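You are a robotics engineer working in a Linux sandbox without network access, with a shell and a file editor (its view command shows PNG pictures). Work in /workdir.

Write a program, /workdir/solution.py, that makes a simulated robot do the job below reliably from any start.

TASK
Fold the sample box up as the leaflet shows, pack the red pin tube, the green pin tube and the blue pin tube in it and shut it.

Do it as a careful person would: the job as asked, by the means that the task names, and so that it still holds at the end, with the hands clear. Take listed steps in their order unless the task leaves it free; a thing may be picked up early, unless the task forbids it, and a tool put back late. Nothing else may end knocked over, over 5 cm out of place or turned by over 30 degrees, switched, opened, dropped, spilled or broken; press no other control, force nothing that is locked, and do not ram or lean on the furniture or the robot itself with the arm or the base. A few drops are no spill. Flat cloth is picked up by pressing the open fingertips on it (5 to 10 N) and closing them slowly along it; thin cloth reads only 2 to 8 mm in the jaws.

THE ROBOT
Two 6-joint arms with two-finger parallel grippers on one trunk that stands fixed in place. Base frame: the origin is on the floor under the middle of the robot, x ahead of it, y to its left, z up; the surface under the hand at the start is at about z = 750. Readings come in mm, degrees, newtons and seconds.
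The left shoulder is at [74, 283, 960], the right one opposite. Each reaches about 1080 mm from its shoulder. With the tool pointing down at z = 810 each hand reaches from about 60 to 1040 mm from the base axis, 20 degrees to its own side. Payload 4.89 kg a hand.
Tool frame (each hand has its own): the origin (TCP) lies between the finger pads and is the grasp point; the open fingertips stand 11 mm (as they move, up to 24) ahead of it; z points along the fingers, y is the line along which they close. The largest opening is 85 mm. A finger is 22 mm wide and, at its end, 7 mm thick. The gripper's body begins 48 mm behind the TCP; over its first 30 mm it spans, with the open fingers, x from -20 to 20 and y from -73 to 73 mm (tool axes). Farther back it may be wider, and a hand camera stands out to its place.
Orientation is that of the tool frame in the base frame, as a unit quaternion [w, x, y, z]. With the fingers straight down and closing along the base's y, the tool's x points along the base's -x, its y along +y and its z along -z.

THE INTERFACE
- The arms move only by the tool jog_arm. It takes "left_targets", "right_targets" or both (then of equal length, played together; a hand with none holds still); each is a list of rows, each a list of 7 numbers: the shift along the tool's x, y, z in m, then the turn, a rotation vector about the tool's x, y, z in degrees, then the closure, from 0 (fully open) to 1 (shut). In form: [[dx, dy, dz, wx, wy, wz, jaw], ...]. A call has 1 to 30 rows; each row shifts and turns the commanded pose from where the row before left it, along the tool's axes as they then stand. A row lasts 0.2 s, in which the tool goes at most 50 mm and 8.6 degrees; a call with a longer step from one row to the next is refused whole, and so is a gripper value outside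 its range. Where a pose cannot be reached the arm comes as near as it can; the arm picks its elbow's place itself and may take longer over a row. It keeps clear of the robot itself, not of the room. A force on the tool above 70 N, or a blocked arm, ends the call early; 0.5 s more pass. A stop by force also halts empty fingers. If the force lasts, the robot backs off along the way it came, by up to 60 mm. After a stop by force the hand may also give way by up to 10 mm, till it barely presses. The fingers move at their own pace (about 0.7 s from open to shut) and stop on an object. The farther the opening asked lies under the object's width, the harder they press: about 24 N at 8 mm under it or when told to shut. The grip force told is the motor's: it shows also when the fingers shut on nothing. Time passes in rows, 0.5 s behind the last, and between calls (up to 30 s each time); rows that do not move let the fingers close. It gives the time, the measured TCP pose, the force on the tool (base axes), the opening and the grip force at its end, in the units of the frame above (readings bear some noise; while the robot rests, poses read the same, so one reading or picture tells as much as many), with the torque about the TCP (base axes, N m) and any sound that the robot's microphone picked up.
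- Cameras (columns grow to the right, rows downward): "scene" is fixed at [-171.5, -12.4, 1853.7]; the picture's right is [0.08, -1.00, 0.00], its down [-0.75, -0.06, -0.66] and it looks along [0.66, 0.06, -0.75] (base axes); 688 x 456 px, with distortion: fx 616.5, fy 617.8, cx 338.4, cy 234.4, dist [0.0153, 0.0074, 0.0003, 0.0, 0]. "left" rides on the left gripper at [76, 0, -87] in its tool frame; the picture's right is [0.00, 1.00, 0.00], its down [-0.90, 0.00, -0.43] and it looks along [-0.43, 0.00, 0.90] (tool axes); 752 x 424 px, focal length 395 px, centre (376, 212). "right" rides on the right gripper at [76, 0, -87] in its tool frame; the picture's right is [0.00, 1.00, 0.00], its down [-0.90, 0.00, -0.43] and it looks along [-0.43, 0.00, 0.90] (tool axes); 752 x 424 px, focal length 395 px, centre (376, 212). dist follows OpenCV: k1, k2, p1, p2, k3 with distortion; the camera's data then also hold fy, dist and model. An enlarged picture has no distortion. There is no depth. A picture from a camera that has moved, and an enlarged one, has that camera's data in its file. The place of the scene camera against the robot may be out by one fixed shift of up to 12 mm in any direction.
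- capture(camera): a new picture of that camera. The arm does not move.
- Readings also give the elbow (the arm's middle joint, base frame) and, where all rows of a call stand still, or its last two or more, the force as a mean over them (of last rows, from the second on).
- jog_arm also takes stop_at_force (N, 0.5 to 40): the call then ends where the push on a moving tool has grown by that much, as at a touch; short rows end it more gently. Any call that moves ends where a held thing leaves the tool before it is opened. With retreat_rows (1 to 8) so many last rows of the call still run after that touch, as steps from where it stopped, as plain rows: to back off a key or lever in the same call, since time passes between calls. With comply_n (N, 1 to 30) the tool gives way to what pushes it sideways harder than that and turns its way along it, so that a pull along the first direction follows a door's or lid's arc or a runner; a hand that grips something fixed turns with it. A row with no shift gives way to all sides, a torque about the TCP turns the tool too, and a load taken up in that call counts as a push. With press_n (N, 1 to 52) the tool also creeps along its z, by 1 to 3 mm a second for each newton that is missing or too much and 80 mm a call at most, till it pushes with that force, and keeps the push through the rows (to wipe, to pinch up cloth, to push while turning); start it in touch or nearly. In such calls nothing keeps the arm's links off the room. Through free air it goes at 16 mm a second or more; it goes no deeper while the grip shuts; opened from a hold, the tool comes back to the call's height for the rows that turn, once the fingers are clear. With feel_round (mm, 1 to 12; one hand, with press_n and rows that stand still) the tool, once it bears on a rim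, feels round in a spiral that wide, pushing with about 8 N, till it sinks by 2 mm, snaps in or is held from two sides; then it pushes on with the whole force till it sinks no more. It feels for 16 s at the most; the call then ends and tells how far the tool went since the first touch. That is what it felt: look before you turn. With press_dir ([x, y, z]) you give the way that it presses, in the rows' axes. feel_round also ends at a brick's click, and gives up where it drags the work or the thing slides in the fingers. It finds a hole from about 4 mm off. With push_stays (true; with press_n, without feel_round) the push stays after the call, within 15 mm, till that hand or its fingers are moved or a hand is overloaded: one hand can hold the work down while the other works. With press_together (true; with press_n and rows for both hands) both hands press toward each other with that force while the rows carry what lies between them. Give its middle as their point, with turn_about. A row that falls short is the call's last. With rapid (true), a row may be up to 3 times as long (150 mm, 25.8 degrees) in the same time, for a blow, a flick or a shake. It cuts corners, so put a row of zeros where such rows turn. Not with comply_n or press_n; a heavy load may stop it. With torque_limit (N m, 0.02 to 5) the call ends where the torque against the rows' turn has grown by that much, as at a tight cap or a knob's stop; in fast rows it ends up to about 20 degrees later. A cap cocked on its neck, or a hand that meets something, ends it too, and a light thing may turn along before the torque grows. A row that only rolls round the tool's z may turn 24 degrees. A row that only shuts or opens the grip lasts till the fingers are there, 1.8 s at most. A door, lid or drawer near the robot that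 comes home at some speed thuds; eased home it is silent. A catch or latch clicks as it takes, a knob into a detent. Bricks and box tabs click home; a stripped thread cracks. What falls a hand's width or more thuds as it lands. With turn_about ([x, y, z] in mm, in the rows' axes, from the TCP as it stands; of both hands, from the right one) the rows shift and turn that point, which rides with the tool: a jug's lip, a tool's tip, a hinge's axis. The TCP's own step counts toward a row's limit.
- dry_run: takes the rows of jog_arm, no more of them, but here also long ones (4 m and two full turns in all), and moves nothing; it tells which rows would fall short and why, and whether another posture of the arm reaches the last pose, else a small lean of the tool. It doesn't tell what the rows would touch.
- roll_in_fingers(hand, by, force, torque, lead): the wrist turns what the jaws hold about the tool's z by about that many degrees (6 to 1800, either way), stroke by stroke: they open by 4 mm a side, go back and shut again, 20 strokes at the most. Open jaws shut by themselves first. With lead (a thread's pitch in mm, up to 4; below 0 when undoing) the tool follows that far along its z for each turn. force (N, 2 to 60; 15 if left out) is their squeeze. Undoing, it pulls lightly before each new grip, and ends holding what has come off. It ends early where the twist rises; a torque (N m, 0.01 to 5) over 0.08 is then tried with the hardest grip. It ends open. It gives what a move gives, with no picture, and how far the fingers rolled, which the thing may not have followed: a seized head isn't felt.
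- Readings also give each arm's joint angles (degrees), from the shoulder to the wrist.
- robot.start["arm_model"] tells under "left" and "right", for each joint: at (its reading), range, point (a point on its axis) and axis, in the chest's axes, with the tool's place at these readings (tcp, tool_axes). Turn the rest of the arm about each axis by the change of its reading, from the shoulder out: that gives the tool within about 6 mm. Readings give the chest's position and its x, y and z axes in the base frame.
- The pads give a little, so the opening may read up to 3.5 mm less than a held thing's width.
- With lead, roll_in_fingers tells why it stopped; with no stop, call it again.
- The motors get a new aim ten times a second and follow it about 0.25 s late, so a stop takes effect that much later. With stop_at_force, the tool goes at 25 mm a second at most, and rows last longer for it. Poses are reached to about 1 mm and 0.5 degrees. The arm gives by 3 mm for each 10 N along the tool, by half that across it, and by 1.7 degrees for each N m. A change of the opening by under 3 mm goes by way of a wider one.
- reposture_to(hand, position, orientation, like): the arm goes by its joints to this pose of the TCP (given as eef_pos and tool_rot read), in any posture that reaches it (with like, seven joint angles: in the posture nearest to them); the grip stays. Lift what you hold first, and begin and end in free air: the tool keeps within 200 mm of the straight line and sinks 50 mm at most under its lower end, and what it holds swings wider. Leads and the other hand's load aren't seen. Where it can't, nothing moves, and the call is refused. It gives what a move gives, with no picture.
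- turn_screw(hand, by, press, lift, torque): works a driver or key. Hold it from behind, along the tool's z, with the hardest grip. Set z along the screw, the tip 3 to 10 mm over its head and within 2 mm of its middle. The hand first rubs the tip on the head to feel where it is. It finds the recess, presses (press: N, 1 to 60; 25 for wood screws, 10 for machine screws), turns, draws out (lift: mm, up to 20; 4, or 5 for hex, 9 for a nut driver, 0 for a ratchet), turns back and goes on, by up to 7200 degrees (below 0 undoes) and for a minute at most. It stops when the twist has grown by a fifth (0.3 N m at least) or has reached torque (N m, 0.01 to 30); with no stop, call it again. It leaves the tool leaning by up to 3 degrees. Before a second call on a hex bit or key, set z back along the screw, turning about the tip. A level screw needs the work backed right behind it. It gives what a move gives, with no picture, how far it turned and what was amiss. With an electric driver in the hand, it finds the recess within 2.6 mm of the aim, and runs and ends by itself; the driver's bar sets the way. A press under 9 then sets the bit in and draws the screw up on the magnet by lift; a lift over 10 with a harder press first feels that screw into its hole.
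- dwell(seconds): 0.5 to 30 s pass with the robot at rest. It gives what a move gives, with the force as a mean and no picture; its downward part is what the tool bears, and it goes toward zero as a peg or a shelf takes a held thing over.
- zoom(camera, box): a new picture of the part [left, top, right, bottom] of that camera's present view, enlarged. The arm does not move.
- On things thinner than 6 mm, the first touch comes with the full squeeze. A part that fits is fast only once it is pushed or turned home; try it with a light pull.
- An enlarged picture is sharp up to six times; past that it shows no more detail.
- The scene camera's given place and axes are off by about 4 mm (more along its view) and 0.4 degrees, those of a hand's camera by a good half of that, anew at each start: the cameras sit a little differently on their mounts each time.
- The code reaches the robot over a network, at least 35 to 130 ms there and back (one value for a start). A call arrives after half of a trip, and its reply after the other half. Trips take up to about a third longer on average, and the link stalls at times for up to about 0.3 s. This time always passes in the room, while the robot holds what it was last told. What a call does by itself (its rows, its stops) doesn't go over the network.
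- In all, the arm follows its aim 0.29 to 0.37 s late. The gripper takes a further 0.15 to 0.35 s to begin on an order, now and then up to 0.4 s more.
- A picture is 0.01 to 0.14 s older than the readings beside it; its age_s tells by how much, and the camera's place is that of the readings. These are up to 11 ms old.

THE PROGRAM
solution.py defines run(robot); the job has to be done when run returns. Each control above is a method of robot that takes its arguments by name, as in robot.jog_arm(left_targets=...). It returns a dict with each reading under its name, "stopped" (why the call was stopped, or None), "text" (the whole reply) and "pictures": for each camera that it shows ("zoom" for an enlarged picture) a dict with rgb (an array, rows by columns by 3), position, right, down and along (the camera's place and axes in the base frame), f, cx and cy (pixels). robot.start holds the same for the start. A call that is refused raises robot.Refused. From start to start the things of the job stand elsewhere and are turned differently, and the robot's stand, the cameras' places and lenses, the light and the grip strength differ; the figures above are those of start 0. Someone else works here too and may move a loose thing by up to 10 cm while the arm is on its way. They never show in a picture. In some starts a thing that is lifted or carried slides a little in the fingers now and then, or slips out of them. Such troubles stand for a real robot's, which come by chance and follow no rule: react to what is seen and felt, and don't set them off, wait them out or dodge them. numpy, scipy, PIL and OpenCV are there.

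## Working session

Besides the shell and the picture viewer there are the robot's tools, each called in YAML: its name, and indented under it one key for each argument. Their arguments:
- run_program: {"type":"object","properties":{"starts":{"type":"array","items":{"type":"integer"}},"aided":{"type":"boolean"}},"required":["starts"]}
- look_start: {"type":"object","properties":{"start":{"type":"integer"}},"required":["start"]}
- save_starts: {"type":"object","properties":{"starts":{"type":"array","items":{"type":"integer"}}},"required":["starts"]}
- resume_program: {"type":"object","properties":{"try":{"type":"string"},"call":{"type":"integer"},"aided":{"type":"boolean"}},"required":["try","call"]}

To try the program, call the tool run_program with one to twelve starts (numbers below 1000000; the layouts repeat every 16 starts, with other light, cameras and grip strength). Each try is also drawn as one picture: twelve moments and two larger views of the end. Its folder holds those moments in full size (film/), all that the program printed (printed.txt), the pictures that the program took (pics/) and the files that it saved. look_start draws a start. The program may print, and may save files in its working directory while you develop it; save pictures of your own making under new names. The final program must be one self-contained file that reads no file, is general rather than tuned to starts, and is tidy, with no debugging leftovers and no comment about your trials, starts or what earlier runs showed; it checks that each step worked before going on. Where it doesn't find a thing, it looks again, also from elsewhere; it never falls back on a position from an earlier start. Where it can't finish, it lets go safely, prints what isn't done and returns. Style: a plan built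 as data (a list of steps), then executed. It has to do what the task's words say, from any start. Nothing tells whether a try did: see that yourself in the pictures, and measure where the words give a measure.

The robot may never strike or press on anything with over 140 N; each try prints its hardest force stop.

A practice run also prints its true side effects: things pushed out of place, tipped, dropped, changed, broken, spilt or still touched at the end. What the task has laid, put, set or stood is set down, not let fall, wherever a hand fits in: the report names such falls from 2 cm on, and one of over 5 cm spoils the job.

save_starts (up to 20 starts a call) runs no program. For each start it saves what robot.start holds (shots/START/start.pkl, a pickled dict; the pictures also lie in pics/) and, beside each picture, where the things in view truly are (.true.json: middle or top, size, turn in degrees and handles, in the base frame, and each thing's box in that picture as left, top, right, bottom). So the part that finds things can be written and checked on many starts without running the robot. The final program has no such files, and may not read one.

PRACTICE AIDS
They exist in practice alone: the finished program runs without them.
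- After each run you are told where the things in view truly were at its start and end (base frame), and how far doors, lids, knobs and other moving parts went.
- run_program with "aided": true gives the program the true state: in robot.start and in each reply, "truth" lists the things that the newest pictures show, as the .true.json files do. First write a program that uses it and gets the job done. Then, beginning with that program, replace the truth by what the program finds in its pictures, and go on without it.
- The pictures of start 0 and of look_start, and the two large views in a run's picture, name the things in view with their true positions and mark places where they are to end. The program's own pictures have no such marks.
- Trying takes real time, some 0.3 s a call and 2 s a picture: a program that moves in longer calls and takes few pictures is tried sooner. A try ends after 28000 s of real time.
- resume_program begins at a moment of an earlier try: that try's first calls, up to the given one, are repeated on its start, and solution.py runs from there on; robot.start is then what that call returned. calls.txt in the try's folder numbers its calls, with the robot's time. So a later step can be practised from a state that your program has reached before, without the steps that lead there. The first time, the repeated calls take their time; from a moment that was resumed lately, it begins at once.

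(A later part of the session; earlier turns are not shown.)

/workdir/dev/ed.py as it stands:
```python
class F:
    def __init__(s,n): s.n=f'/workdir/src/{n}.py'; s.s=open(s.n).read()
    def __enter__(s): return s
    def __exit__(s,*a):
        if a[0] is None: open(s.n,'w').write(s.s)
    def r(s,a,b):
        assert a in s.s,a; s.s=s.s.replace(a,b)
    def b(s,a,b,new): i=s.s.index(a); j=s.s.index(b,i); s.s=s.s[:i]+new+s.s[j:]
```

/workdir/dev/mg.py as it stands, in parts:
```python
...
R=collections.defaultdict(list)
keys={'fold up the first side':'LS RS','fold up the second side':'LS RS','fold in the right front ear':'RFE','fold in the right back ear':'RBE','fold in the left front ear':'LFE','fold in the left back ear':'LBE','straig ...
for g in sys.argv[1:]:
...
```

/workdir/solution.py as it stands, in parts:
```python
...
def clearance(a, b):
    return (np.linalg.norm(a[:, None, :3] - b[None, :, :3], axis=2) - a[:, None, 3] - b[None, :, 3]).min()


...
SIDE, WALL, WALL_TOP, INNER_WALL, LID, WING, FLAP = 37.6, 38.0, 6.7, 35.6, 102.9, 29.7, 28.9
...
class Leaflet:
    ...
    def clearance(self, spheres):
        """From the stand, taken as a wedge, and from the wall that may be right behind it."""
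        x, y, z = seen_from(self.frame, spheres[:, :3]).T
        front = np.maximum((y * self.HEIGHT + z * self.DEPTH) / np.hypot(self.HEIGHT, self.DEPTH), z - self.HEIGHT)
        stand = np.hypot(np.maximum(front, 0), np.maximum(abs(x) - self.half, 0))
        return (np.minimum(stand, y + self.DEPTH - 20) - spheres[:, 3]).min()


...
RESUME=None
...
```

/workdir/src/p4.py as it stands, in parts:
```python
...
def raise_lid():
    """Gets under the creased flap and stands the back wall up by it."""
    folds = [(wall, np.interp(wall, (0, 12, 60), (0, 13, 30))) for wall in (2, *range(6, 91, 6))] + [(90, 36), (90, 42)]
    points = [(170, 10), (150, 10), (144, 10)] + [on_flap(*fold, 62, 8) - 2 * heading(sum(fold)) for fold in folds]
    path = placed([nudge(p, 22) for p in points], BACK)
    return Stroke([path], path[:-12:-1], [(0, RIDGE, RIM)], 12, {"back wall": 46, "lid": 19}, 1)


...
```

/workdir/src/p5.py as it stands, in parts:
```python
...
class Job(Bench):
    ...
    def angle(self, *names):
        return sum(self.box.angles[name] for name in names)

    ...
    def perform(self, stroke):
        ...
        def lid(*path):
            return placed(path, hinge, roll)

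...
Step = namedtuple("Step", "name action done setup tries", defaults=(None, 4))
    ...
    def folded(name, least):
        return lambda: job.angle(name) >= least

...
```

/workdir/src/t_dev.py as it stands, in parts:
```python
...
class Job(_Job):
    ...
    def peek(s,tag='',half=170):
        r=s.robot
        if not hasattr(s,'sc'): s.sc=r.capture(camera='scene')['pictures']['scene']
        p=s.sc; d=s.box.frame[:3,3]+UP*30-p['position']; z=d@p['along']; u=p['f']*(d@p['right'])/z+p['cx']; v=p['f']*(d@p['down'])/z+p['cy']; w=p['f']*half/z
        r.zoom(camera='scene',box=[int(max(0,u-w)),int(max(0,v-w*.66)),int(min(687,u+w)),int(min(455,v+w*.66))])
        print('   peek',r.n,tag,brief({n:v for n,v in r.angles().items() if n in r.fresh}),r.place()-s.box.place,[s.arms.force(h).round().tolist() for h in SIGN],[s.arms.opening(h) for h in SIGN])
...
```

View /workdir/dev/v.png

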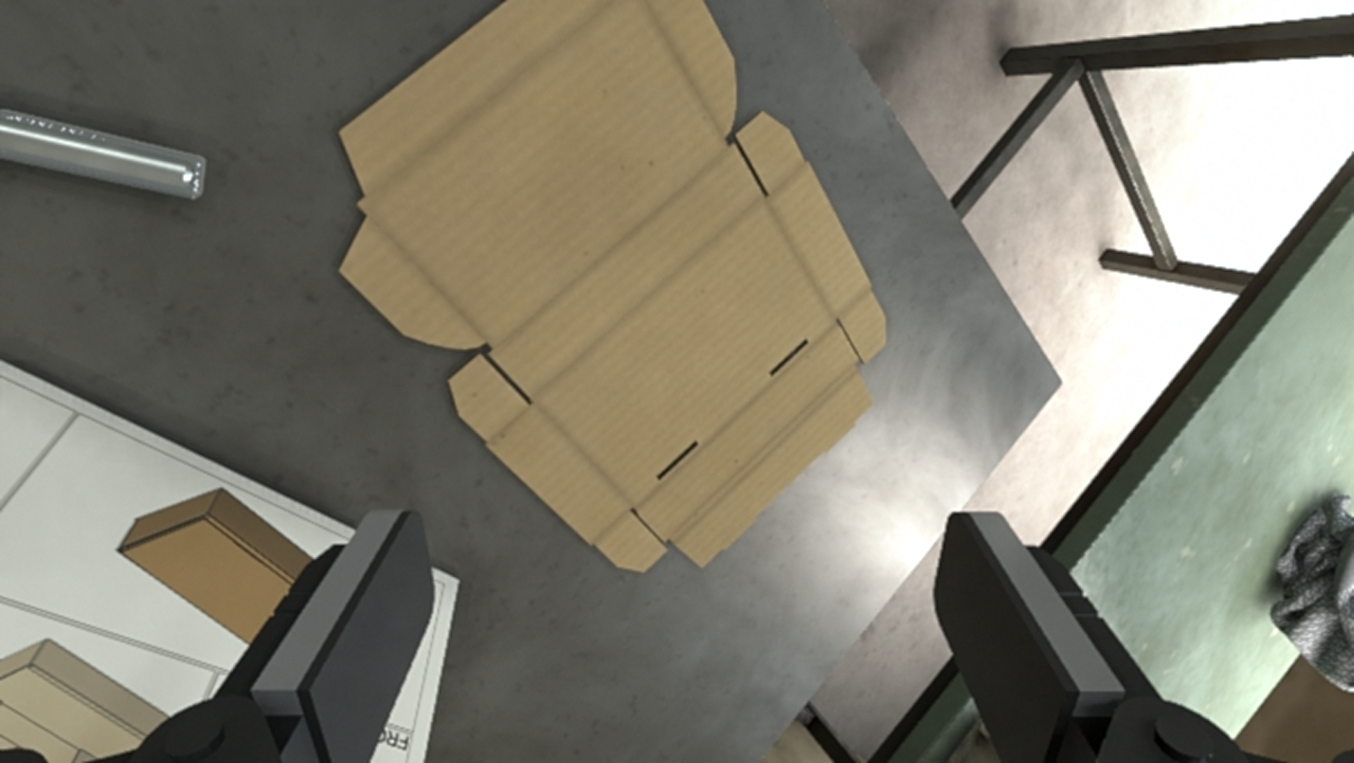

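```bash
cd /workdir; python3 - <<'E'
import cv2,glob,numpy as np
b=[]
for f in glob.glob('/workdir/runs/00[234]_start9/pics/*.png'):
    im=cv2.imread(f); b.append((round(float((im.min(2)>120).mean()),2),f,im.shape))
b.sort(); print(b[-6:])
cv2.imwrite('/workdir/dev/v.png',cv2.resize(cv2.imread(b[-1][1]),None,fx=1.5,fy=1.5,interpolation=cv2.INTER_CUBIC))
E
```

```text
[(0.32, '/workdir/runs/002_start9/pics/006_zoom.png', (452, 688, 3)), (0.4, '/workdir/runs/004_start9/pics/067_zoom.png', (424, 752, 3)), (0.44, '/workdir/runs/002_start9/pics/005_zoom.png', (452, 688, 3)), (0.47, '/workdir/runs/002_start9/pics/002_zoom.png', (452, 688, 3)), (0.47, '/workdir/runs/002_start9/pics/003_zoom.png', (452, 688, 3)), (0.47, '/workdir/runs/002_start9/pics/004_zoom.png', (452, 688, 3))]
```

View /workdir/dev/v.png

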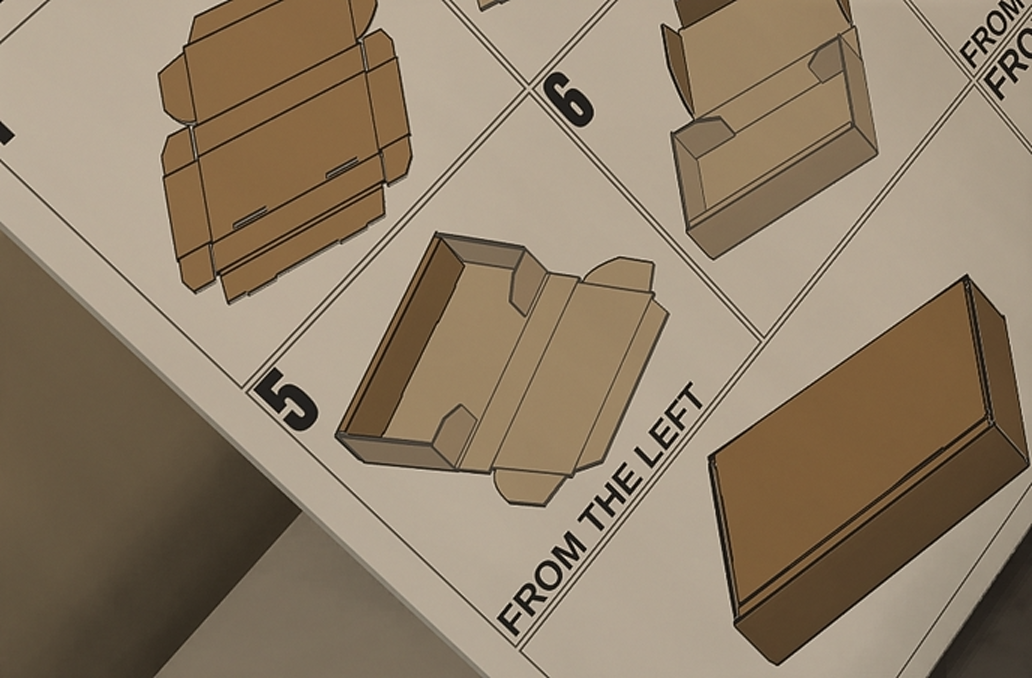

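```bash
cd /workdir; python3 - <<'E'
import cv2,glob,numpy as np
im=cv2.imread('/workdir/runs/002_start9/pics/001_zoom.png')
M=cv2.getRotationMatrix2D((344,226),45,2.0); M[:,2]+=(160,200)
cv2.imwrite('/workdir/dev/v.png',cv2.warpAffine(im,M,(1000,850),flags=cv2.INTER_CUBIC))
E
```

```text
(no output)
```

View /workdir/dev/v.png

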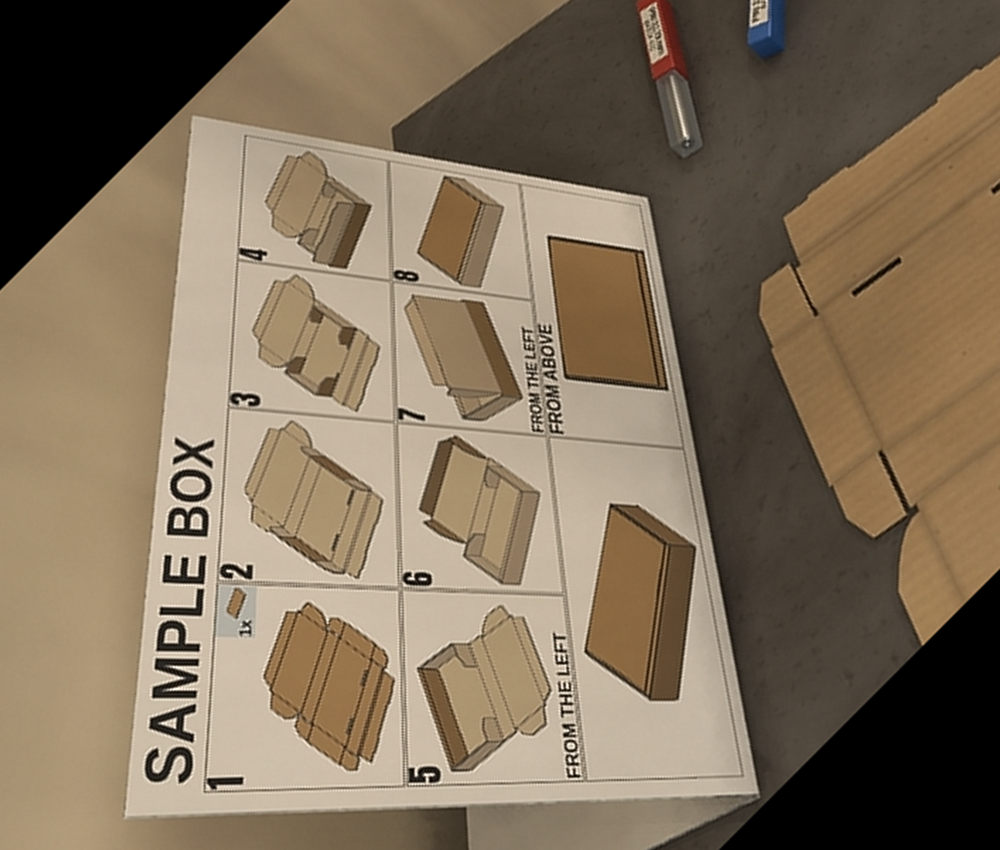

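```bash
cd /workdir/dev; cat > a.py <<'E'
exec(open('ed.py').read())
with F('p5') as f:
    f.r('''        Step("raise the lid", lambda attempt: job.perform(raise_lid()), folded("back wall", 25), lid),''',
        '''        Step("raise the back wall and the lid", lambda attempt: job.perform(raise_lid()), job.is_raised, lid),''')
    f.r('''    def take_lid(self):''','''    def is_raised(self):
        """The back wall has given way, and a hand can get behind the lid."""
        return self.angle("back wall") >= 18 and self.angle("back wall", "lid") >= 55

    def take_lid(self):''')
E
python3 a.py; sed -i "s/'raise the lid'/'raise the'/" mg.py; cat mk; tail -22 ../runs/057_start53/log.txt | cut -c1-170
```

```text
#!/usr/bin/env python3
"""mk [true] [stop=NAME] [resume=RUN:STEP_PREFIX] [extra=file] | final"""
import sys,pickle,glob
A=dict((a.split('=',1)+[True])[:2] for a in sys.argv[1:])
s=''.join(open(f'/workdir/src/p{i}.py').read().rstrip('\n')+'\n\n\n' for i in range(1,6)).rstrip('\n')+'\n'
if 'final' not in A:
    R=None
    if 'resume' in A:
        run,step=A['resume'].split(':'); d=glob.glob(f'/workdir/runs/{run}')[0]
        R=next(x for x in pickle.load(open(d+'/data.pkl','rb'))['states'] if x['step'].startswith(step)); R['step']=A.get('as',R['step']); print(d.split('/')[-1],'call',R['call'],R['step'])
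    s+=f"\nTRUE_FOLDS={'true' in A}\nPEEK={A.get('peek')!r}\nSTOP={A.get('stop')!r}\nRESUME={R!r}\n"+open('/workdir/src/t_dev.py').read()
    if 'extra' in A: s+=open('/workdir/dev/'+A['extra']).read()
compile(s,'solution.py','exec'); open('/workdir/solution.py','w').write(s)
## 565 fold up the right wing
   cast 45 right [-30. 155.   4.] lean -120 15
   look 593 t1147 True [581.4  57.7 -44.5] FW92 WT80 IW96 RS90 RFE84 RBE94 RW99 LS91 LFE84 LBE120 LW95 cpu1.8
done: fold up the right wing
## 593 fold up the flap
   cast 42 left [ -0. 125.   6.] lean -140 40
   look 624 t1218 True [575.8  57.2 -45.5] FW92 WT80 IW96 F47 RS90 RFE84 RBE94 RW99 LS91 LFE84 LBE120 LW95 cpu1.9
done: fold up the flap
## 624 raise the lid
   cast 36 left [  0. -53.  44.] lean -100 40
   look 649 t1278 True [575.8  57.6 -45.6] FW92 WT80 IW96 BW46 L19 F52 RS90 RFE84 RBE94 RW94 LS91 LFE84 LBE120 LW96 cpu6.3
done: raise the lid
## 649 shut the lid with its wings and flap inside
   cast 42 left [  0. -53.  44.] lean -120 40
   look 685 t1361 True [562.4  44.1 -45.5] FW92 WT80 IW96 BW87 L78 F87 RS90 RFE84 RBE94 RW94 LS91 LFE84 LBE120 LW96 cpu1.1
   ! 691 stopped in row 10 (left hand): the force on the tool changed by as much as was asked; the commanded pose now l [[0.1, -0.7, 3.3], [0.7, -0.4, 0.5]]
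   look 702 t1407 True [561.7  43.8 -45.5] FW92 WT80 IW96 BW87 L78 F87 RS90 RFE84 RBE94 RW94 LS91 LFE84 LBE120 LW96 cpu0.9
   ! 708 stopped in row 10 (left hand): the force on the tool changed by as much as was asked; the commanded pose now l [[0.3, 0.3, 3.2], [0.2, 0.7, -0.8]]
   look 716 t1444 True [561.6  43.7 -45.5] FW92 WT80 IW96 BW87 L78 F87 RS90 RFE84 RBE94 RW94 LS91 LFE84 LBE120 LW96 cpu1.2
   ! 722 stopped in row 10 (left hand): the force on the tool changed by as much as was asked; the commanded pose now l [[1.3, 0.3, 3.0], [0.6, 0.0, -0.2]]
   look 732 t1483 True [561.5  43.5 -45.5] FW92 WT80 IW96 BW87 L78 F87 RS90 RFE84 RBE94 RW94 LS91 LFE84 LBE120 LW96 cpu1.5
not done: shut the lid with its wings and flap inside
```

```bash
cd /workdir/dev; cat > x4.py <<'E'

RESUME['call']=685
_st=pickle.loads(RESUME['state']); _st['box']=(np.array([562.4,44.1,-45.5]),{**_st['box'][1],'back wall':87,'lid':78,'flap':87}); RESUME['state']=pickle.dumps(_st)
_J2=Job
class Job(_J2):
    def follow(s,paths,step=8,turn=8):
        super().follow(paths,step,turn); s.peek()
_bp=build_plan
def build_plan(job): return [p._replace(tries=2) for p in _bp(job)]
E
./mk "resume=057_start53:shut the" extra=x4.py
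```

```text
057_start53 call 649 shut the lid with its wings and flap inside
```

resume_program:
  try: "057_start53"
  call: 685
  aided: true

```text
start 53: the program ran to its end; ended at 1504 s after 76 calls; force stops 0; side effects: none; picture: runs/062_start53/film.png
truly, at the start (base frame, mm): sample box middle [696.0, 151.0, 751.0], turned -46.0 degrees; red pin tube middle [465.0, 55.0, 760.0], turned -128.0 degrees; sample box inside top [698.0, 152.0, 753.0], turned -46.0 degrees; green pin tube middle [546.0, -125.0, 760.0], turned 149.0 degrees; blue pin tube middle [572.0, -50.0, 760.0], turned -54.0 degrees; sample box left lid wing middle [731.0, 330.0, 751.0], turned to 0.0 degrees (shut 90.0, open 0.0); sample box left back ear middle [671.0, 286.0, 751.0], turned to 0.0 degrees (shut 90.0, open 0.0); sample box lid middle [802.0, 252.0, 751.0], turned to -0.0 degrees (shut 90.0, open 0.0); sample box lid flap middle [850.0, 297.0, 751.0], turned to 0.0 degrees (shut 90.0, open 0.0); sample box left side middle [616.0, 234.0, 751.0], turned to 0.0 degrees (shut 90.0, open 0.0); sample box back wall middle [751.0, 203.0, 751.0], turned to -0.0 degrees (shut 90.0, open 0.0); sample box right front ear middle [721.0, 14.0, 751.0], turned to 0.0 degrees (shut 90.0, open 0.0); sample box left front ear middle [561.0, 181.0, 751.0], turned to 0.0 degrees (shut 90.0, open 0.0); leaflet middle [906.0, -77.0, 883.0], turned -134.0 degrees; sample box right lid wing middle [877.0, 177.0, 751.0], turned to 0.0 degrees (shut 90.0, open 0.0); sample box inner wall middle [610.0, 68.0, 751.0], turned to 0.0 degrees (shut 90.0, open 0.0)
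truly, at the end (base frame, mm): sample box middle [557.0, 39.0, 751.0], turned -46.0 degrees; sample box inside top [558.0, 41.0, 753.0], turned -46.0 degrees; sample box left lid wing middle [496.0, 108.0, 783.0], turned to 93.8 degrees (shut 90.0, open 0.0); sample box left side middle [490.0, 108.0, 771.0], turned to 91.8 degrees (shut 90.0, open 0.0)
truly, parts that move: sample box left lid wing turns from 90 (shut) to 0 (open) degrees: 0 at the start, 0 to 94.8 on the way, 93.8 at the end; sample box left back ear turns from 90 (shut) to 0 (open) degrees: 0 at the start, 0 to 91.2 on the way, 89.7 at the end; sample box lid turns from 90 (shut) to 0 (open) degrees: -0 at the start, -0 to 87 on the way, 86.7 at the end; sample box lid flap turns from 90 (shut) to 0 (open) degrees: 0 at the start, 0 to 112.9 on the way, 89.6 at the end; sample box left side turns from 90 (shut) to 0 (open) degrees: 0 at the start, 0 to 92 on the way, 91.8 at the end; sample box back wall turns from 90 (shut) to 0 (open) degrees: -0 at the start, -0 to 90.7 on the way, 85.9 at the end; sample box right front ear turns from 90 (shut) to 0 (open) degrees: 0 at the start, 0 to 89.4 on the way, 89.4 at the end; sample box left front ear turns from 90 (shut) to 0 (open) degrees: 0 at the start, 0 to 89.5 on the way, 89.5 at the end
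```

```bash
cd /workdir/dev; ./l '062*' | cut -c1-170; cat v6.py
```

```text
## 686 shut the lid with its wings and flap inside
 peek 694 FW89 WT86 IW93 BW85 L79 F86 RS88 RBE89 RW94 LBE90 LW95 [-4.4 -2.1 0.5] [[1.0, 2.0, -0.0], [-0.0, -0.0, -1.0]] [76.4, 84.3]
 peek 699 FW89 WT86 IW93 BW84 L76 F113 RBE89 RW94 LFE90 LBE89 LW95 [-4.4 -1.1 -0.5] [[2.0, 3.0, -1.0], [-3.0, -5.0, 2.0]] [76.8, 0.1]
 peek 701 FW89 WT86 IW93 BW86 L87 F96 RS89 RBE89 RW93 LBE89 LW94 [-3.4 -1.1 -0.5] [[1.0, 5.0, 6.0], [-4.0, -4.0, -0.0]] [77.5, 0.1]
 peek 703 FW89 WT86 IW93 BW87 L86 F91 RBE89 RW93 LFE90 LBE89 LW94 [-3.4 -1.1 -0.5] [[-1.0, 4.0, 7.0], [-0.0, -0.0, 0.0]] [77.5, 0.1]
 peek 705 FW89 WT86 IW93 BW86 L87 F90 RBE89 RW93 LFE90 LBE89 LW94 [-3.4 -1.1 -0.5] [[-3.0, 4.0, 19.0], [-0.0, 0.0, -1.0]] [79.6, 0.1]
 peek 708 FW89 WT86 IW93 BW86 L87 F90 RS89 RBE89 RW93 LBE89 LW94 [-3.4 -1.1 -0.5] [[-0.0, -0.0, -0.0], [-0.0, 0.0, -0.0]] [84.8, 0.1]
 look 723 t1427 [560.2 42.1 -45.7] FW92 WT80 IW96 BW87 L87 F87 RS90 RFE84 RBE94 RW94 LS91 LFE84 LBE120 LW96 cpu1.2 err [1.2 -0.9 0.3] WT86(-7) RBE89(+5)
 peek 730 FW89 WT86 IW93 BW86 L87 F90 RS89 RFE89 RBE89 RW93 LS92 LFE90 LW94 [-3.2 -2.1 -0.3] [[2.0, 1.0, 1.0], [0.0, 1.0, -0.0]] [76.2, 84.3]
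 peek 735 FW89 WT86 IW93 BW86 L87 F90 RS89 LS92 LW94 [-4.2 -2.1 -0.3] [[1.0, 2.0, -0.0], [-2.0, -1.0, 2.0]] [76.2, 0.0]
 peek 737 FW89 WT86 IW93 BW91 L82 F96 RS89 LS92 LFE90 LBE90 LW94 [-4.2 -2.1 -0.3] [[-1.0, 2.0, 11.0], [1.0, 5.0, 17.0]] [77.3, 0.0]
 peek 739 FW89 WT86 IW93 BW86 L87 F90 RS89 RBE89 LS92 LW94 [-3.2 -2.1 -0.3] [[-2.0, 5.0, 12.0], [-0.0, -0.0, 0.0]] [77.5, 0.0]
 peek 741 FW89 WT86 IW93 BW86 L87 F89 RS89 RBE89 LS92 LFE90 LW94 [-3.2 -2.1 -0.3] [[-2.0, 2.0, 20.0], [0.0, -0.0, -1.0]] [81.6, 0.0]
 peek 744 FW89 WT86 IW93 BW86 L87 F90 RS89 RBE89 LS92 LFE90 LW94 [-3.2 -3.1 -0.3] [[-1.0, 0.0, 0.0], [0.0, -2.0, -0.0]] [84.6, 0.0]
 look 757 t1496 [558 38.9 -45.9] FW92 WT80 IW96 BW87 L87 F87 RS90 RFE84 RBE94 RW94 LS91 LFE84 LBE120 LW96 cpu1.2 err [1 -0.1 0.1] WT86(-7) RBE89(+5) LFE90(-6)
import cv2,glob,sys,os,numpy as np
fs=sorted(glob.glob('/workdir/runs/'+sys.argv[1]+'/pics/*zoom.png'),key=lambda f:int(os.path.basename(f).split('_')[0]))
a,b=(int(x) for x in sys.argv[2:4]); ims=[cv2.putText(cv2.resize(cv2.imread(f),(480,320)),os.path.basename(f),(3,14),0,.5,(0,255,255)) for f in fs[a:b]]
while len(ims)%4: ims.append(ims[0]*0)
cv2.imwrite('v.png',np.vstack([np.hstack(ims[i:i+4]) for i in range(0,len(ims),4)]))
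```

```bash
cd /workdir/dev; ./mk final; cat > un.py <<'E'
import ast,collections,re
s=open('/workdir/solution.py').read(); t=ast.parse(s)
loads=collections.Counter([n.id for n in ast.walk(t) if isinstance(n,ast.Name) and isinstance(n.ctx,ast.Load)]+[n.attr for n in ast.walk(t) if isinstance(n,ast.Attribute) and isinstance(n.ctx,ast.Load)])
defs={n.name for n in ast.walk(t) if isinstance(n,(ast.FunctionDef,ast.ClassDef))}|{n.id for n in ast.walk(t) if isinstance(n,ast.Name) and isinstance(n.ctx,ast.Store)}|{n.attr for n in ast.walk(t) if isinstance(n,ast.Attribute) and isinstance(n.ctx,ast.Store)}|{(a.asname or a.name) for n in ast.walk(t) if isinstance(n,(ast.Import,ast.ImportFrom)) for a in n.names}
print('unused',sorted(d for d in defs if not loads[d]))
for f in ast.walk(t):
    if isinstance(f,ast.FunctionDef):
        L={n.id for n in ast.walk(f) if isinstance(n,ast.Name) and isinstance(n.ctx,ast.Load)}
        u=({a.arg for a in f.args.args}|{n.id for n in ast.walk(f) if isinstance(n,ast.Name) and isinstance(n.ctx,ast.Store)})-L-{'_','self'}
        if u: print(f.name,u)
print(len(s.splitlines()),max(map(len,s.splitlines())),re.findall(r'open\(|pickle|truth|start \d',s))
E
python3 un.py
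```

```text
unused ['SIDE', 'WING', '_']
feel_table {'attempt'}
bring {'attempt'}
pack {'attempt'}
1708 120 []
```

```bash
cd /workdir/dev; cat > a.py <<'E'
exec(open('ed.py').read())
with F('p2') as f:
    f.r('SIDE, WALL, WALL_TOP, INNER_WALL, LID, WING, FLAP = 37.6, 38.0, 6.7, 35.6, 102.9, 29.7, 28.9','WALL, WALL_TOP, INNER_WALL, LID, FLAP = 38.0, 6.7, 35.6, 102.9, 28.9')
with F('p5') as f:
    f.r('''self.leaflet.clearance(np.c_[lines[i], np.zeros(17)]) > 40''','''self.leaflet.clearance(np.insert(lines[i], 3, 0, axis=1)) > 40''')
E
python3 a.py; ./mk final; python3 un.py; python3 fake.py 12 | cut -c1-300; md5sum ../solution.py; cp ../solution.py final_a.py
```

```text
unused ['_']
feel_table {'attempt'}
bring {'attempt'}
pack {'attempt'}
1708 120 []
12 T-323 T39 T-463 R50 None-inf R50 pr pr pr drag l [635.  11. -43.] R50 R45 L42 R18 L35 L50 R50 R50 R32 ridge-88/21 pr pr pr drag l [ 631. -110.  -43.] L46 R46 L42 L36 L42 <<shut the lid with its wings and flap inside [48. -3.]>> | t1095 n374 cpu23
23ce9e4c24da71cad78b514b555d1def  ../solution.py
```

run_program:
  starts: [108,109,110,111,112,113,114,115,116,117,118,119]

```text
start 108: the program ran to its end; ended at 1712 s after 856 calls; force stops 0; side effects: none; picture: runs/063_start108/film.png
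truly, at the start (base frame, mm): sample box middle [848.0, 16.0, 751.0], turned 55.0 degrees; red pin tube middle [555.0, -78.0, 760.0], turned -167.0 degrees; sample box inside top [847.0, 17.0, 753.0], turned 55.0 degrees; green pin tube middle [656.0, -109.0, 760.0], turned -126.0 degrees; blue pin tube middle [741.0, -221.0, 760.0], turned -38.0 degrees; sample box lid flap middle [674.0, 138.0, 751.0], turned to 0.0 degrees (shut 90.0, open 0.0); sample box lid middle [729.0, 100.0, 751.0], turned to -0.0 degrees (shut 90.0, open 0.0); sample box left lid wing middle [666.0, 15.0, 751.0], turned to 0.0 degrees (shut 90.0, open 0.0); sample box right lid wing middle [787.0, 188.0, 751.0], turned to 0.0 degrees (shut 90.0, open 0.0); sample box left side middle [782.0, -79.0, 751.0], turned to 0.0 degrees (shut 90.0, open 0.0); sample box left back ear middle [721.0, -36.0, 751.0], turned to 0.0 degrees (shut 90.0, open 0.0); sample box left front ear middle [845.0, -123.0, 751.0], turned to 0.0 degrees (shut 90.0, open 0.0); sample box back wall middle [786.0, 59.0, 751.0], turned to -0.0 degrees (shut 90.0, open 0.0); sample box right back ear middle [853.0, 153.0, 751.0], turned to 0.0 degrees (shut 90.0, open 0.0)
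truly, at the end (base frame, mm): sample box middle [637.0, -113.0, 751.0], turned -42.0 degrees; red pin tube middle [625.0, -127.0, 763.0], turned 138.0 degrees; sample box inside top [639.0, -112.0, 753.0], turned -42.0 degrees; green pin tube middle [640.0, -112.0, 763.0], turned 138.0 degrees; blue pin tube middle [654.0, -97.0, 763.0], turned -42.0 degrees; sample box wall top middle [601.0, -153.0, 790.0], turned to 83.1 degrees (shut 90.0, open 0.0); sample box front wall middle [599.0, -155.0, 771.0], turned to 89.2 degrees (shut 90.0, open 0.0); sample box inner wall middle [604.0, -150.0, 772.0], turned to 95.8 degrees (shut 90.0, open 0.0)
truly, parts that move: sample box lid flap turns from 90 (shut) to 0 (open) degrees: 0 at the start, 0 to 117.8 on the way, 59.8 at the end; sample box lid turns from 90 (shut) to 0 (open) degrees: -0 at the start, -0.1 to 50.4 on the way, 20.2 at the end; sample box left lid wing turns from 90 (shut) to 0 (open) degrees: 0 at the start, 0 to 168.2 on the way, 92.9 at the end; sample box right lid wing turns from 90 (shut) to 0 (open) degrees: 0 at the start, 0 to 170.1 on the way, 94.7 at the end; sample box left side turns from 90 (shut) to 0 (open) degrees: 0 at the start, 0 to 141.2 on the way, 88.5 at the end; sample box left back ear turns from 90 (shut) to 0 (open) degrees: 0 at the start, -14.7 to 170.3 on the way, 94.1 at the end; sample box left front ear turns from 90 (shut) to 0 (open) degrees: 0 at the start, -14.7 to 150.5 on the way, 89.4 at the end; sample box back wall turns from 90 (shut) to 0 (open) degrees: -0 at the start, -0.2 to 2.6 on the way, 2.6 at the end
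done: find the blank, the leaflet and the tubes
done: feel how far the table reaches
done: fold up the first side
done: fold up the second side
done: fold in the right front ear
done: fold in the right back ear
done: fold in the left front ear
done: fold in the left back ear
done: straighten the left side
done: straighten the right side
done: stand the front wall up
done: roll the front wall over the ears and lock its tabs
done: pack the red pin tube
done: push the red pin tube to the front
done: pack the green pin tube
done: push the green pin tube to the front
done: pack the blue pin tube
done: push the blue pin tube to the front
done: push in the right back ear
done: push in the left back ear
done: fold up the left wing
done: fold up the right wing
done: fold up the flap
not done: raise the back wall and the lid
not done: shut the lid with its wings and flap inside

start 109: the program ran to its end; ended at 1474 s after 720 calls; force stops 0; side effects: none; picture: runs/063_start109/film.png
truly, at the start (base frame, mm): sample box middle [786.0, 118.0, 751.0], turned -46.0 degrees; red pin tube middle [379.0, -60.0, 760.0], turned -57.0 degrees; sample box inside top [787.0, 119.0, 753.0], turned -46.0 degrees; green pin tube middle [484.0, 50.0, 760.0], turned 45.0 degrees; blue pin tube middle [565.0, -147.0, 760.0], turned 120.0 degrees; sample box left front ear middle [651.0, 147.0, 751.0], turned to 0.0 degrees (shut 90.0, open 0.0); sample box left side middle [705.0, 201.0, 751.0], turned to 0.0 degrees (shut 90.0, open 0.0); sample box left back ear middle [759.0, 253.0, 751.0], turned to 0.0 degrees (shut 90.0, open 0.0); sample box inner wall middle [700.0, 34.0, 751.0], turned to 0.0 degrees (shut 90.0, open 0.0); sample box wall top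 middle [716.0, 50.0, 751.0], turned to -0.0 degrees (shut 90.0, open 0.0); leaflet middle [922.0, -73.0, 883.0], turned -135.0 degrees; sample box front wall middle [732.0, 65.0, 751.0], turned to -0.0 degrees (shut 90.0, open 0.0); sample box left lid wing middle [819.0, 298.0, 751.0], turned to 0.0 degrees (shut 90.0, open 0.0); sample box right front ear middle [812.0, -18.0, 751.0], turned to 0.0 degrees (shut 90.0, open 0.0)
truly, at the end (base frame, mm): sample box middle [588.0, 58.0, 751.0], turned -45.0 degrees; sample box inside top [589.0, 59.0, 753.0], turned -45.0 degrees; sample box left side middle [519.0, 125.0, 771.0], turned to 89.5 degrees (shut 90.0, open 0.0); sample box left lid wing middle [526.0, 125.0, 773.0], turned to 93.6 degrees (shut 90.0, open 0.0)
truly, parts that move: sample box left front ear turns from 90 (shut) to 0 (open) degrees: 0 at the start, -18.4 to 151.5 on the way, 89.5 at the end; sample box left side turns from 90 (shut) to 0 (open) degrees: 0 at the start, 0 to 142.3 on the way, 89.5 at the end; sample box left back ear turns from 90 (shut) to 0 (open) degrees: 0 at the start, -18.4 to 165.7 on the way, 89.3 at the end; sample box inner wall turns from 90 (shut) to 0 (open) degrees: 0 at the start, 0 to 127.8 on the way, 95.4 at the end; sample box wall top turns from 90 (shut) to 0 (open) degrees: -0 at the start, -0 to 87.4 on the way, 83.4 at the end; sample box front wall turns from 90 (shut) to 0 (open) degrees: -0 at the start, -0 to 90.8 on the way, 89.2 at the end; sample box left lid wing turns from 90 (shut) to 0 (open) degrees: 0 at the start, 0 to 169.4 on the way, 93.6 at the end; sample box right front ear turns from 90 (shut) to 0 (open) degrees: 0 at the start, -19.4 to 153.3 on the way, 89.5 at the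 end
done: find the blank, the leaflet and the tubes
done: feel how far the table reaches
done: fold up the first side
done: fold up the second side
done: fold in the right front ear
done: fold in the right back ear
done: fold in the left front ear
done: fold in the left back ear
done: straighten the left side
done: straighten the right side
done: stand the front wall up
done: roll the front wall over the ears and lock its tabs
done: pack the red pin tube
done: push the red pin tube to the front
done: pack the green pin tube
done: push the green pin tube to the front
done: pack the blue pin tube
done: push the blue pin tube to the front
done: push in the right back ear
done: push in the left back ear
done: fold up the left wing
done: fold up the right wing
done: fold up the flap
done: raise the back wall and the lid
done: shut the lid with its wings and flap inside

start 110: the program ran to its end; ended at 1600 s after 805 calls; force stops 0; side effects: none; picture: runs/063_start110/film.png
truly, at the start (base frame, mm): sample box middle [718.0, 144.0, 751.0], turned -77.0 degrees; red pin tube middle [709.0, -174.0, 760.0], turned -52.0 degrees; sample box inside top [720.0, 144.0, 753.0], turned -77.0 degrees; green pin tube middle [752.0, -27.0, 760.0], turned 179.0 degrees; blue pin tube middle [904.0, -99.0, 760.0], turned -122.0 degrees; sample box left side middle [692.0, 256.0, 751.0], turned to 0.0 degrees (shut 90.0, open 0.0); sample box left back ear middle [765.0, 273.0, 751.0], turned to 0.0 degrees (shut 90.0, open 0.0); sample box left front ear middle [617.0, 239.0, 751.0], turned to 0.0 degrees (shut 90.0, open 0.0); sample box left lid wing middle [839.0, 281.0, 751.0], turned to 0.0 degrees (shut 90.0, open 0.0); sample box back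 wall middle [792.0, 161.0, 751.0], turned to -0.0 degrees (shut 90.0, open 0.0); sample box front wall middle [645.0, 126.0, 751.0], turned to -0.0 degrees (shut 90.0, open 0.0); sample box wall top middle [623.0, 121.0, 751.0], turned to -0.0 degrees (shut 90.0, open 0.0); sample box inner wall middle [601.0, 116.0, 751.0], turned to -0.0 degrees (shut 90.0, open 0.0); sample box lid middle [861.0, 177.0, 751.0], turned to -0.0 degrees (shut 90.0, open 0.0); sample box right front ear middle [670.0, 14.0, 751.0], turned to 0.0 degrees (shut 90.0, open 0.0); sample box lid flap middle [925.0, 192.0, 751.0], turned to 0.0 degrees (shut 90.0, open 0.0)
truly, at the end (base frame, mm): sample box middle [683.0, -27.0, 751.0], turned 3.0 degrees; sample box inside top [683.0, -25.0, 753.0], turned 3.0 degrees
truly, parts that move: sample box left side turns from 90 (shut) to 0 (open) degrees: 0 at the start, 0 to 143.8 on the way, 89.3 at the end; sample box left back ear turns from 90 (shut) to 0 (open) degrees: 0 at the start, -22.4 to 164 on the way, 89.2 at the end; sample box left front ear turns from 90 (shut) to 0 (open) degrees: 0 at the start, -22.5 to 151.5 on the way, 89.5 at the end; sample box left lid wing turns from 90 (shut) to 0 (open) degrees: 0 at the start, -3.4 to 170.3 on the way, 94.9 at the end; sample box back wall turns from 90 (shut) to 0 (open) degrees: -0 at the start, -0.2 to 90.8 on the way, 86.6 at the end; sample box front wall turns from 90 (shut) to 0 (open) degrees: -0 at the start, -0.1 to 90.8 on the way, 89.3 at the end; sample box wall top turns from 90 (shut) to 0 (open) degrees: -0 at the start, -0 to 86.3 on the way, 80.9 at the end; sample box inner wall turns from 90 (shut) to 0 (open) degrees: -0 at the start, -0 to 125.2 on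 the way, 97.9 at the end
done: find the blank, the leaflet and the tubes
done: feel how far the table reaches
done: fold up the first side
done: fold up the second side
done: fold in the right front ear
done: fold in the right back ear
done: fold in the left front ear
done: fold in the left back ear
done: straighten the left side
done: straighten the right side
done: stand the front wall up
done: roll the front wall over the ears and lock its tabs
done: pack the red pin tube
done: push the red pin tube to the front
done: pack the green pin tube
done: push the green pin tube to the front
done: pack the blue pin tube
done: push the blue pin tube to the front
done: push in the right back ear
done: push in the left back ear
done: fold up the left wing
done: fold up the right wing
done: fold up the flap
done: raise the back wall and the lid
done: shut the lid with its wings and flap inside

start 111: the program ran to its end; ended at 1543 s after 762 calls; force stops 0; side effects: none; picture: runs/063_start111/film.png
truly, at the start (base frame, mm): sample box middle [775.0, 149.0, 751.0], turned 172.0 degrees; red pin tube middle [469.0, 25.0, 760.0], turned 87.0 degrees; sample box inside top [775.0, 147.0, 753.0], turned 172.0 degrees; green pin tube middle [625.0, -206.0, 760.0], turned -75.0 degrees; blue pin tube middle [514.0, -59.0, 760.0], turned -131.0 degrees; sample box right front ear middle [671.0, 241.0, 751.0], turned to 0.0 degrees (shut 90.0, open 0.0); sample box right side middle [661.0, 165.0, 751.0], turned to 0.0 degrees (shut 90.0, open 0.0); sample box right back ear middle [651.0, 90.0, 751.0], turned to 0.0 degrees (shut 90.0, open 0.0); sample box lid flap middle [746.0, -61.0, 751.0], turned to 0.0 degrees (shut 90.0, open 0.0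); sample box right lid wing middle [650.0, 16.0, 751.0], turned to 0.0 degrees (shut 90.0, open 0.0); sample box lid middle [755.0, 4.0, 751.0], turned to -0.0 degrees (shut 90.0, open 0.0); sample box front wall middle [786.0, 224.0, 751.0], turned to -0.0 degrees (shut 90.0, open 0.0); sample box wall top middle [789.0, 246.0, 751.0], turned to -0.0 degrees (shut 90.0, open 0.0); sample box inner wall middle [792.0, 268.0, 751.0], turned to 0.0 degrees (shut 90.0, open 0.0); sample box back wall middle [765.0, 74.0, 751.0], turned to -0.0 degrees (shut 90.0, open 0.0); sample box left lid wing middle [859.0, -13.0, 751.0], turned to 0.0 degrees (shut 90.0, open 0.0)
truly, at the end (base frame, mm): sample box middle [589.0, 36.0, 751.0], turned -45.0 degrees; sample box inside top [590.0, 38.0, 753.0], turned -45.0 degrees; sample box left lid wing middle [528.0, 104.0, 776.0], turned to 94.0 degrees (shut 90.0, open 0.0); sample box left side middle [520.0, 105.0, 771.0], turned to 89.3 degrees (shut 90.0, open 0.0)
truly, parts that move: sample box right front ear turns from 90 (shut) to 0 (open) degrees: 0 at the start, -19.5 to 149.2 on the way, 89.5 at the end; sample box right side turns from 90 (shut) to 0 (open) degrees: 0 at the start, 0 to 142.7 on the way, 89.2 at the end; sample box right back ear turns from 90 (shut) to 0 (open) degrees: 0 at the start, -19.5 to 162.5 on the way, 89.2 at the end; sample box lid flap turns from 90 (shut) to 0 (open) degrees: 0 at the start, 0 to 117.4 on the way, 85.9 at the end; sample box right lid wing turns from 90 (shut) to 0 (open) degrees: 0 at the start, 0 to 170.2 on the way, 94.4 at the end; sample box lid turns from 90 (shut) to 0 (open) degrees: -0 at the start, -0.1 to 93.2 on the way, 93.2 at the end; sample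 box front wall turns from 90 (shut) to 0 (open) degrees: -0 at the start, -0.1 to 90.8 on the way, 89.2 at the end; sample box wall top turns from 90 (shut) to 0 (open) degrees: -0 at the start, -0 to 88.1 on the way, 84.1 at the end
done: find the blank, the leaflet and the tubes
done: feel how far the table reaches
done: fold up the first side
done: fold up the second side
done: fold in the right front ear
done: fold in the right back ear
done: fold in the left front ear
done: fold in the left back ear
done: straighten the left side
done: straighten the right side
done: stand the front wall up
done: roll the front wall over the ears and lock its tabs
done: pack the red pin tube
done: push the red pin tube to the front
done: pack the green pin tube
done: push the green pin tube to the front
done: pack the blue pin tube
done: push the blue pin tube to the front
done: push in the right back ear
done: push in the left back ear
done: fold up the left wing
done: fold up the right wing
done: fold up the flap
done: raise the back wall and the lid
done: shut the lid with its wings and flap inside

start 112: the program ran to its end; ended at 1605 s after 802 calls; force stops 0; side effects: none; picture: runs/063_start112/film.png
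truly, at the start (base frame, mm): sample box middle [769.0, 74.0, 751.0], turned -62.0 degrees; red pin tube middle [454.0, -95.0, 760.0], turned 59.0 degrees; sample box inside top [771.0, 75.0, 753.0], turned -62.0 degrees; green pin tube middle [482.0, 82.0, 760.0], turned -156.0 degrees; blue pin tube middle [621.0, -139.0, 760.0], turned -85.0 degrees; sample box left side middle [715.0, 176.0, 751.0], turned to 0.0 degrees (shut 90.0, open 0.0); sample box left back ear middle [781.0, 211.0, 751.0], turned to 0.0 degrees (shut 90.0, open 0.0); leaflet middle [945.0, -104.0, 883.0], turned -140.0 degrees; sample box left front ear middle [647.0, 140.0, 751.0], turned to 0.0 degrees (shut 90.0, open 0.0); sample box right front ear middle [756.0, -64.0, 751.0], turned to 0.0 degrees (shut 90.0, open 0.0); sample box left lid wing middle [851.0, 237.0, 751.0], turned to 0.0 degrees (shut 90.0, open 0.0); sample box right side middle [824.0, -28.0, 751.0], turned to 0.0 degrees (shut 90.0, open 0.0)
truly, at the end (base frame, mm): sample box middle [591.0, 31.0, 751.0], turned -50.0 degrees; sample box inside top [592.0, 32.0, 753.0], turned -50.0 degrees; sample box left lid wing middle [537.0, 104.0, 774.0], turned to 94.4 degrees (shut 90.0, open 0.0); sample box left side middle [529.0, 105.0, 771.0], turned to 90.4 degrees (shut 90.0, open 0.0)
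truly, parts that move: sample box left side turns from 90 (shut) to 0 (open) degrees: 0 at the start, 0 to 145.7 on the way, 90.4 at the end; sample box left back ear turns from 90 (shut) to 0 (open) degrees: 0 at the start, -27.7 to 163.5 on the way, 89.3 at the end; sample box left front ear turns from 90 (shut) to 0 (open) degrees: 0 at the start, -27.7 to 172 on the way, 89.5 at the end; sample box right front ear turns from 90 (shut) to 0 (open) degrees: 0 at the start, -18.9 to 156.2 on the way, 89.5 at the end; sample box left lid wing turns from 90 (shut) to 0 (open) degrees: 0 at the start, 0 to 170.6 on the way, 94.4 at the end; sample box right side turns from 90 (shut) to 0 (open) degrees: 0 at the start, 0 to 142.5 on the way, 91.3 at the end; sample box back wall turns from 90 (shut) to 0 (open) degrees: -0 at the start, -0.2 to 87.7 on the way, 86.8 at the end; sample box front wall turns from 90 (shut) to 0 (open) degrees: -0 at the start, -0 to 90.8 on the way, 89.3 at the end
done: find the blank, the leaflet and the tubes
done: feel how far the table reaches
done: fold up the first side
done: fold up the second side
done: fold in the right front ear
done: fold in the right back ear
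done: fold in the left front ear
done: fold in the left back ear
done: straighten the left side
done: straighten the right side
done: stand the front wall up
done: roll the front wall over the ears and lock its tabs
done: pack the red pin tube
done: push the red pin tube to the front
done: pack the green pin tube
done: push the green pin tube to the front
done: pack the blue pin tube
done: push the blue pin tube to the front
done: push in the right back ear
done: push in the left back ear
done: fold up the left wing
done: fold up the right wing
done: fold up the flap
done: raise the back wall and the lid
done: shut the lid with its wings and flap inside

start 113: the program ran to its end; ended at 1716 s after 842 calls; force stops 0; side effects: none; picture: runs/063_start113/film.png
truly, at the start (base frame, mm): sample box middle [801.0, 71.0, 751.0], turned -40.0 degrees; red pin tube middle [547.0, 14.0, 760.0], turned -136.0 degrees; sample box inside top [802.0, 72.0, 753.0], turned -40.0 degrees; green pin tube middle [614.0, -153.0, 760.0], turned 61.0 degrees; blue pin tube middle [589.0, -57.0, 760.0], turned -137.0 degrees; sample box left back ear middle [761.0, 203.0, 751.0], turned to 0.0 degrees (shut 90.0, open 0.0); sample box left lid wing middle [817.0, 252.0, 751.0], turned to 0.0 degrees (shut 90.0, open 0.0); sample box left side middle [712.0, 146.0, 751.0], turned to 0.0 degrees (shut 90.0, open 0.0); sample box left front ear middle [663.0, 87.0, 751.0], turned to 0.0 degrees (shut 90.0, open 0.0); sample box lid middle [895.0, 182.0, 751.0], turned to -0.0 degrees (shut 90.0, open 0.0); sample box back wall middle [850.0, 128.0, 751.0], turned to -0.0 degrees (shut 90.0, open 0.0); sample box lid flap middle [938.0, 232.0, 751.0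], turned to 0.0 degrees (shut 90.0, open 0.0); leaflet middle [937.0, -124.0, 883.0], turned -137.0 degrees; sample box front wall middle [751.0, 13.0, 751.0], turned to -0.0 degrees (shut 90.0, open 0.0); sample box inner wall middle [723.0, -21.0, 751.0], turned to 0.0 degrees (shut 90.0, open 0.0); sample box right front ear middle [839.0, -63.0, 751.0], turned to 0.0 degrees (shut 90.0, open 0.0)
truly, at the end (base frame, mm): sample box middle [585.0, 51.0, 751.0], turned -47.0 degrees; sample box inside top [587.0, 52.0, 753.0], turned -47.0 degrees; sample box left lid wing middle [526.0, 121.0, 774.0], turned to 92.2 degrees (shut 90.0, open 0.0); sample box left side middle [519.0, 121.0, 771.0], turned to 89.3 degrees (shut 90.0, open 0.0)
truly, parts that move: sample box left back ear turns from 90 (shut) to 0 (open) degrees: 0 at the start, -20.7 to 164.4 on the way, 89.3 at the end; sample box left lid wing turns from 90 (shut) to 0 (open) degrees: 0 at the start, 0 to 166.6 on the way, 92.2 at the end; sample box left side turns from 90 (shut) to 0 (open) degrees: 0 at the start, 0 to 143.2 on the way, 89.3 at the end; sample box left front ear turns from 90 (shut) to 0 (open) degrees: 0 at the start, -20.8 to 150.8 on the way, 89.5 at the end; sample box lid turns from 90 (shut) to 0 (open) degrees: -0 at the start, -0.1 to 94.4 on the way, 94.4 at the end; sample box back wall turns from 90 (shut) to 0 (open) degrees: -0 at the start, -0.2 to 90.8 on the way, 87.7 at the end; sample box lid flap turns from 90 (shut) to 0 (open) degrees: 0 at the start, 0 to 112.2 on the way, 85.1 at the end; sample box front wall turns from 90 (shut) to 0 (open) degrees: -0 at the start, -0.1 to 90.8 on the way, 89.2 at the end
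done: find the blank, the leaflet and the tubes
done: feel how far the table reaches
done: fold up the first side
bring the tray within reach of both hands: the red tube is not found
bring the tray within reach of both hands: the red tube is not found
done: fold up the second side
done: fold in the right front ear
done: fold in the right back ear
done: fold in the left front ear
done: fold in the left back ear
done: straighten the left side
done: straighten the right side
done: stand the front wall up
done: roll the front wall over the ears and lock its tabs
done: pack the red pin tube
done: push the red pin tube to the front
done: pack the green pin tube
done: push the green pin tube to the front
done: pack the blue pin tube
done: push the blue pin tube to the front
done: push in the right back ear
done: push in the left back ear
done: fold up the left wing
done: fold up the right wing
done: fold up the flap
done: raise the back wall and the lid
done: shut the lid with its wings and flap inside

start 114: the program ran to its end; ended at 1535 s after 763 calls; force stops 0; side effects: none; picture: runs/063_start114/film.png
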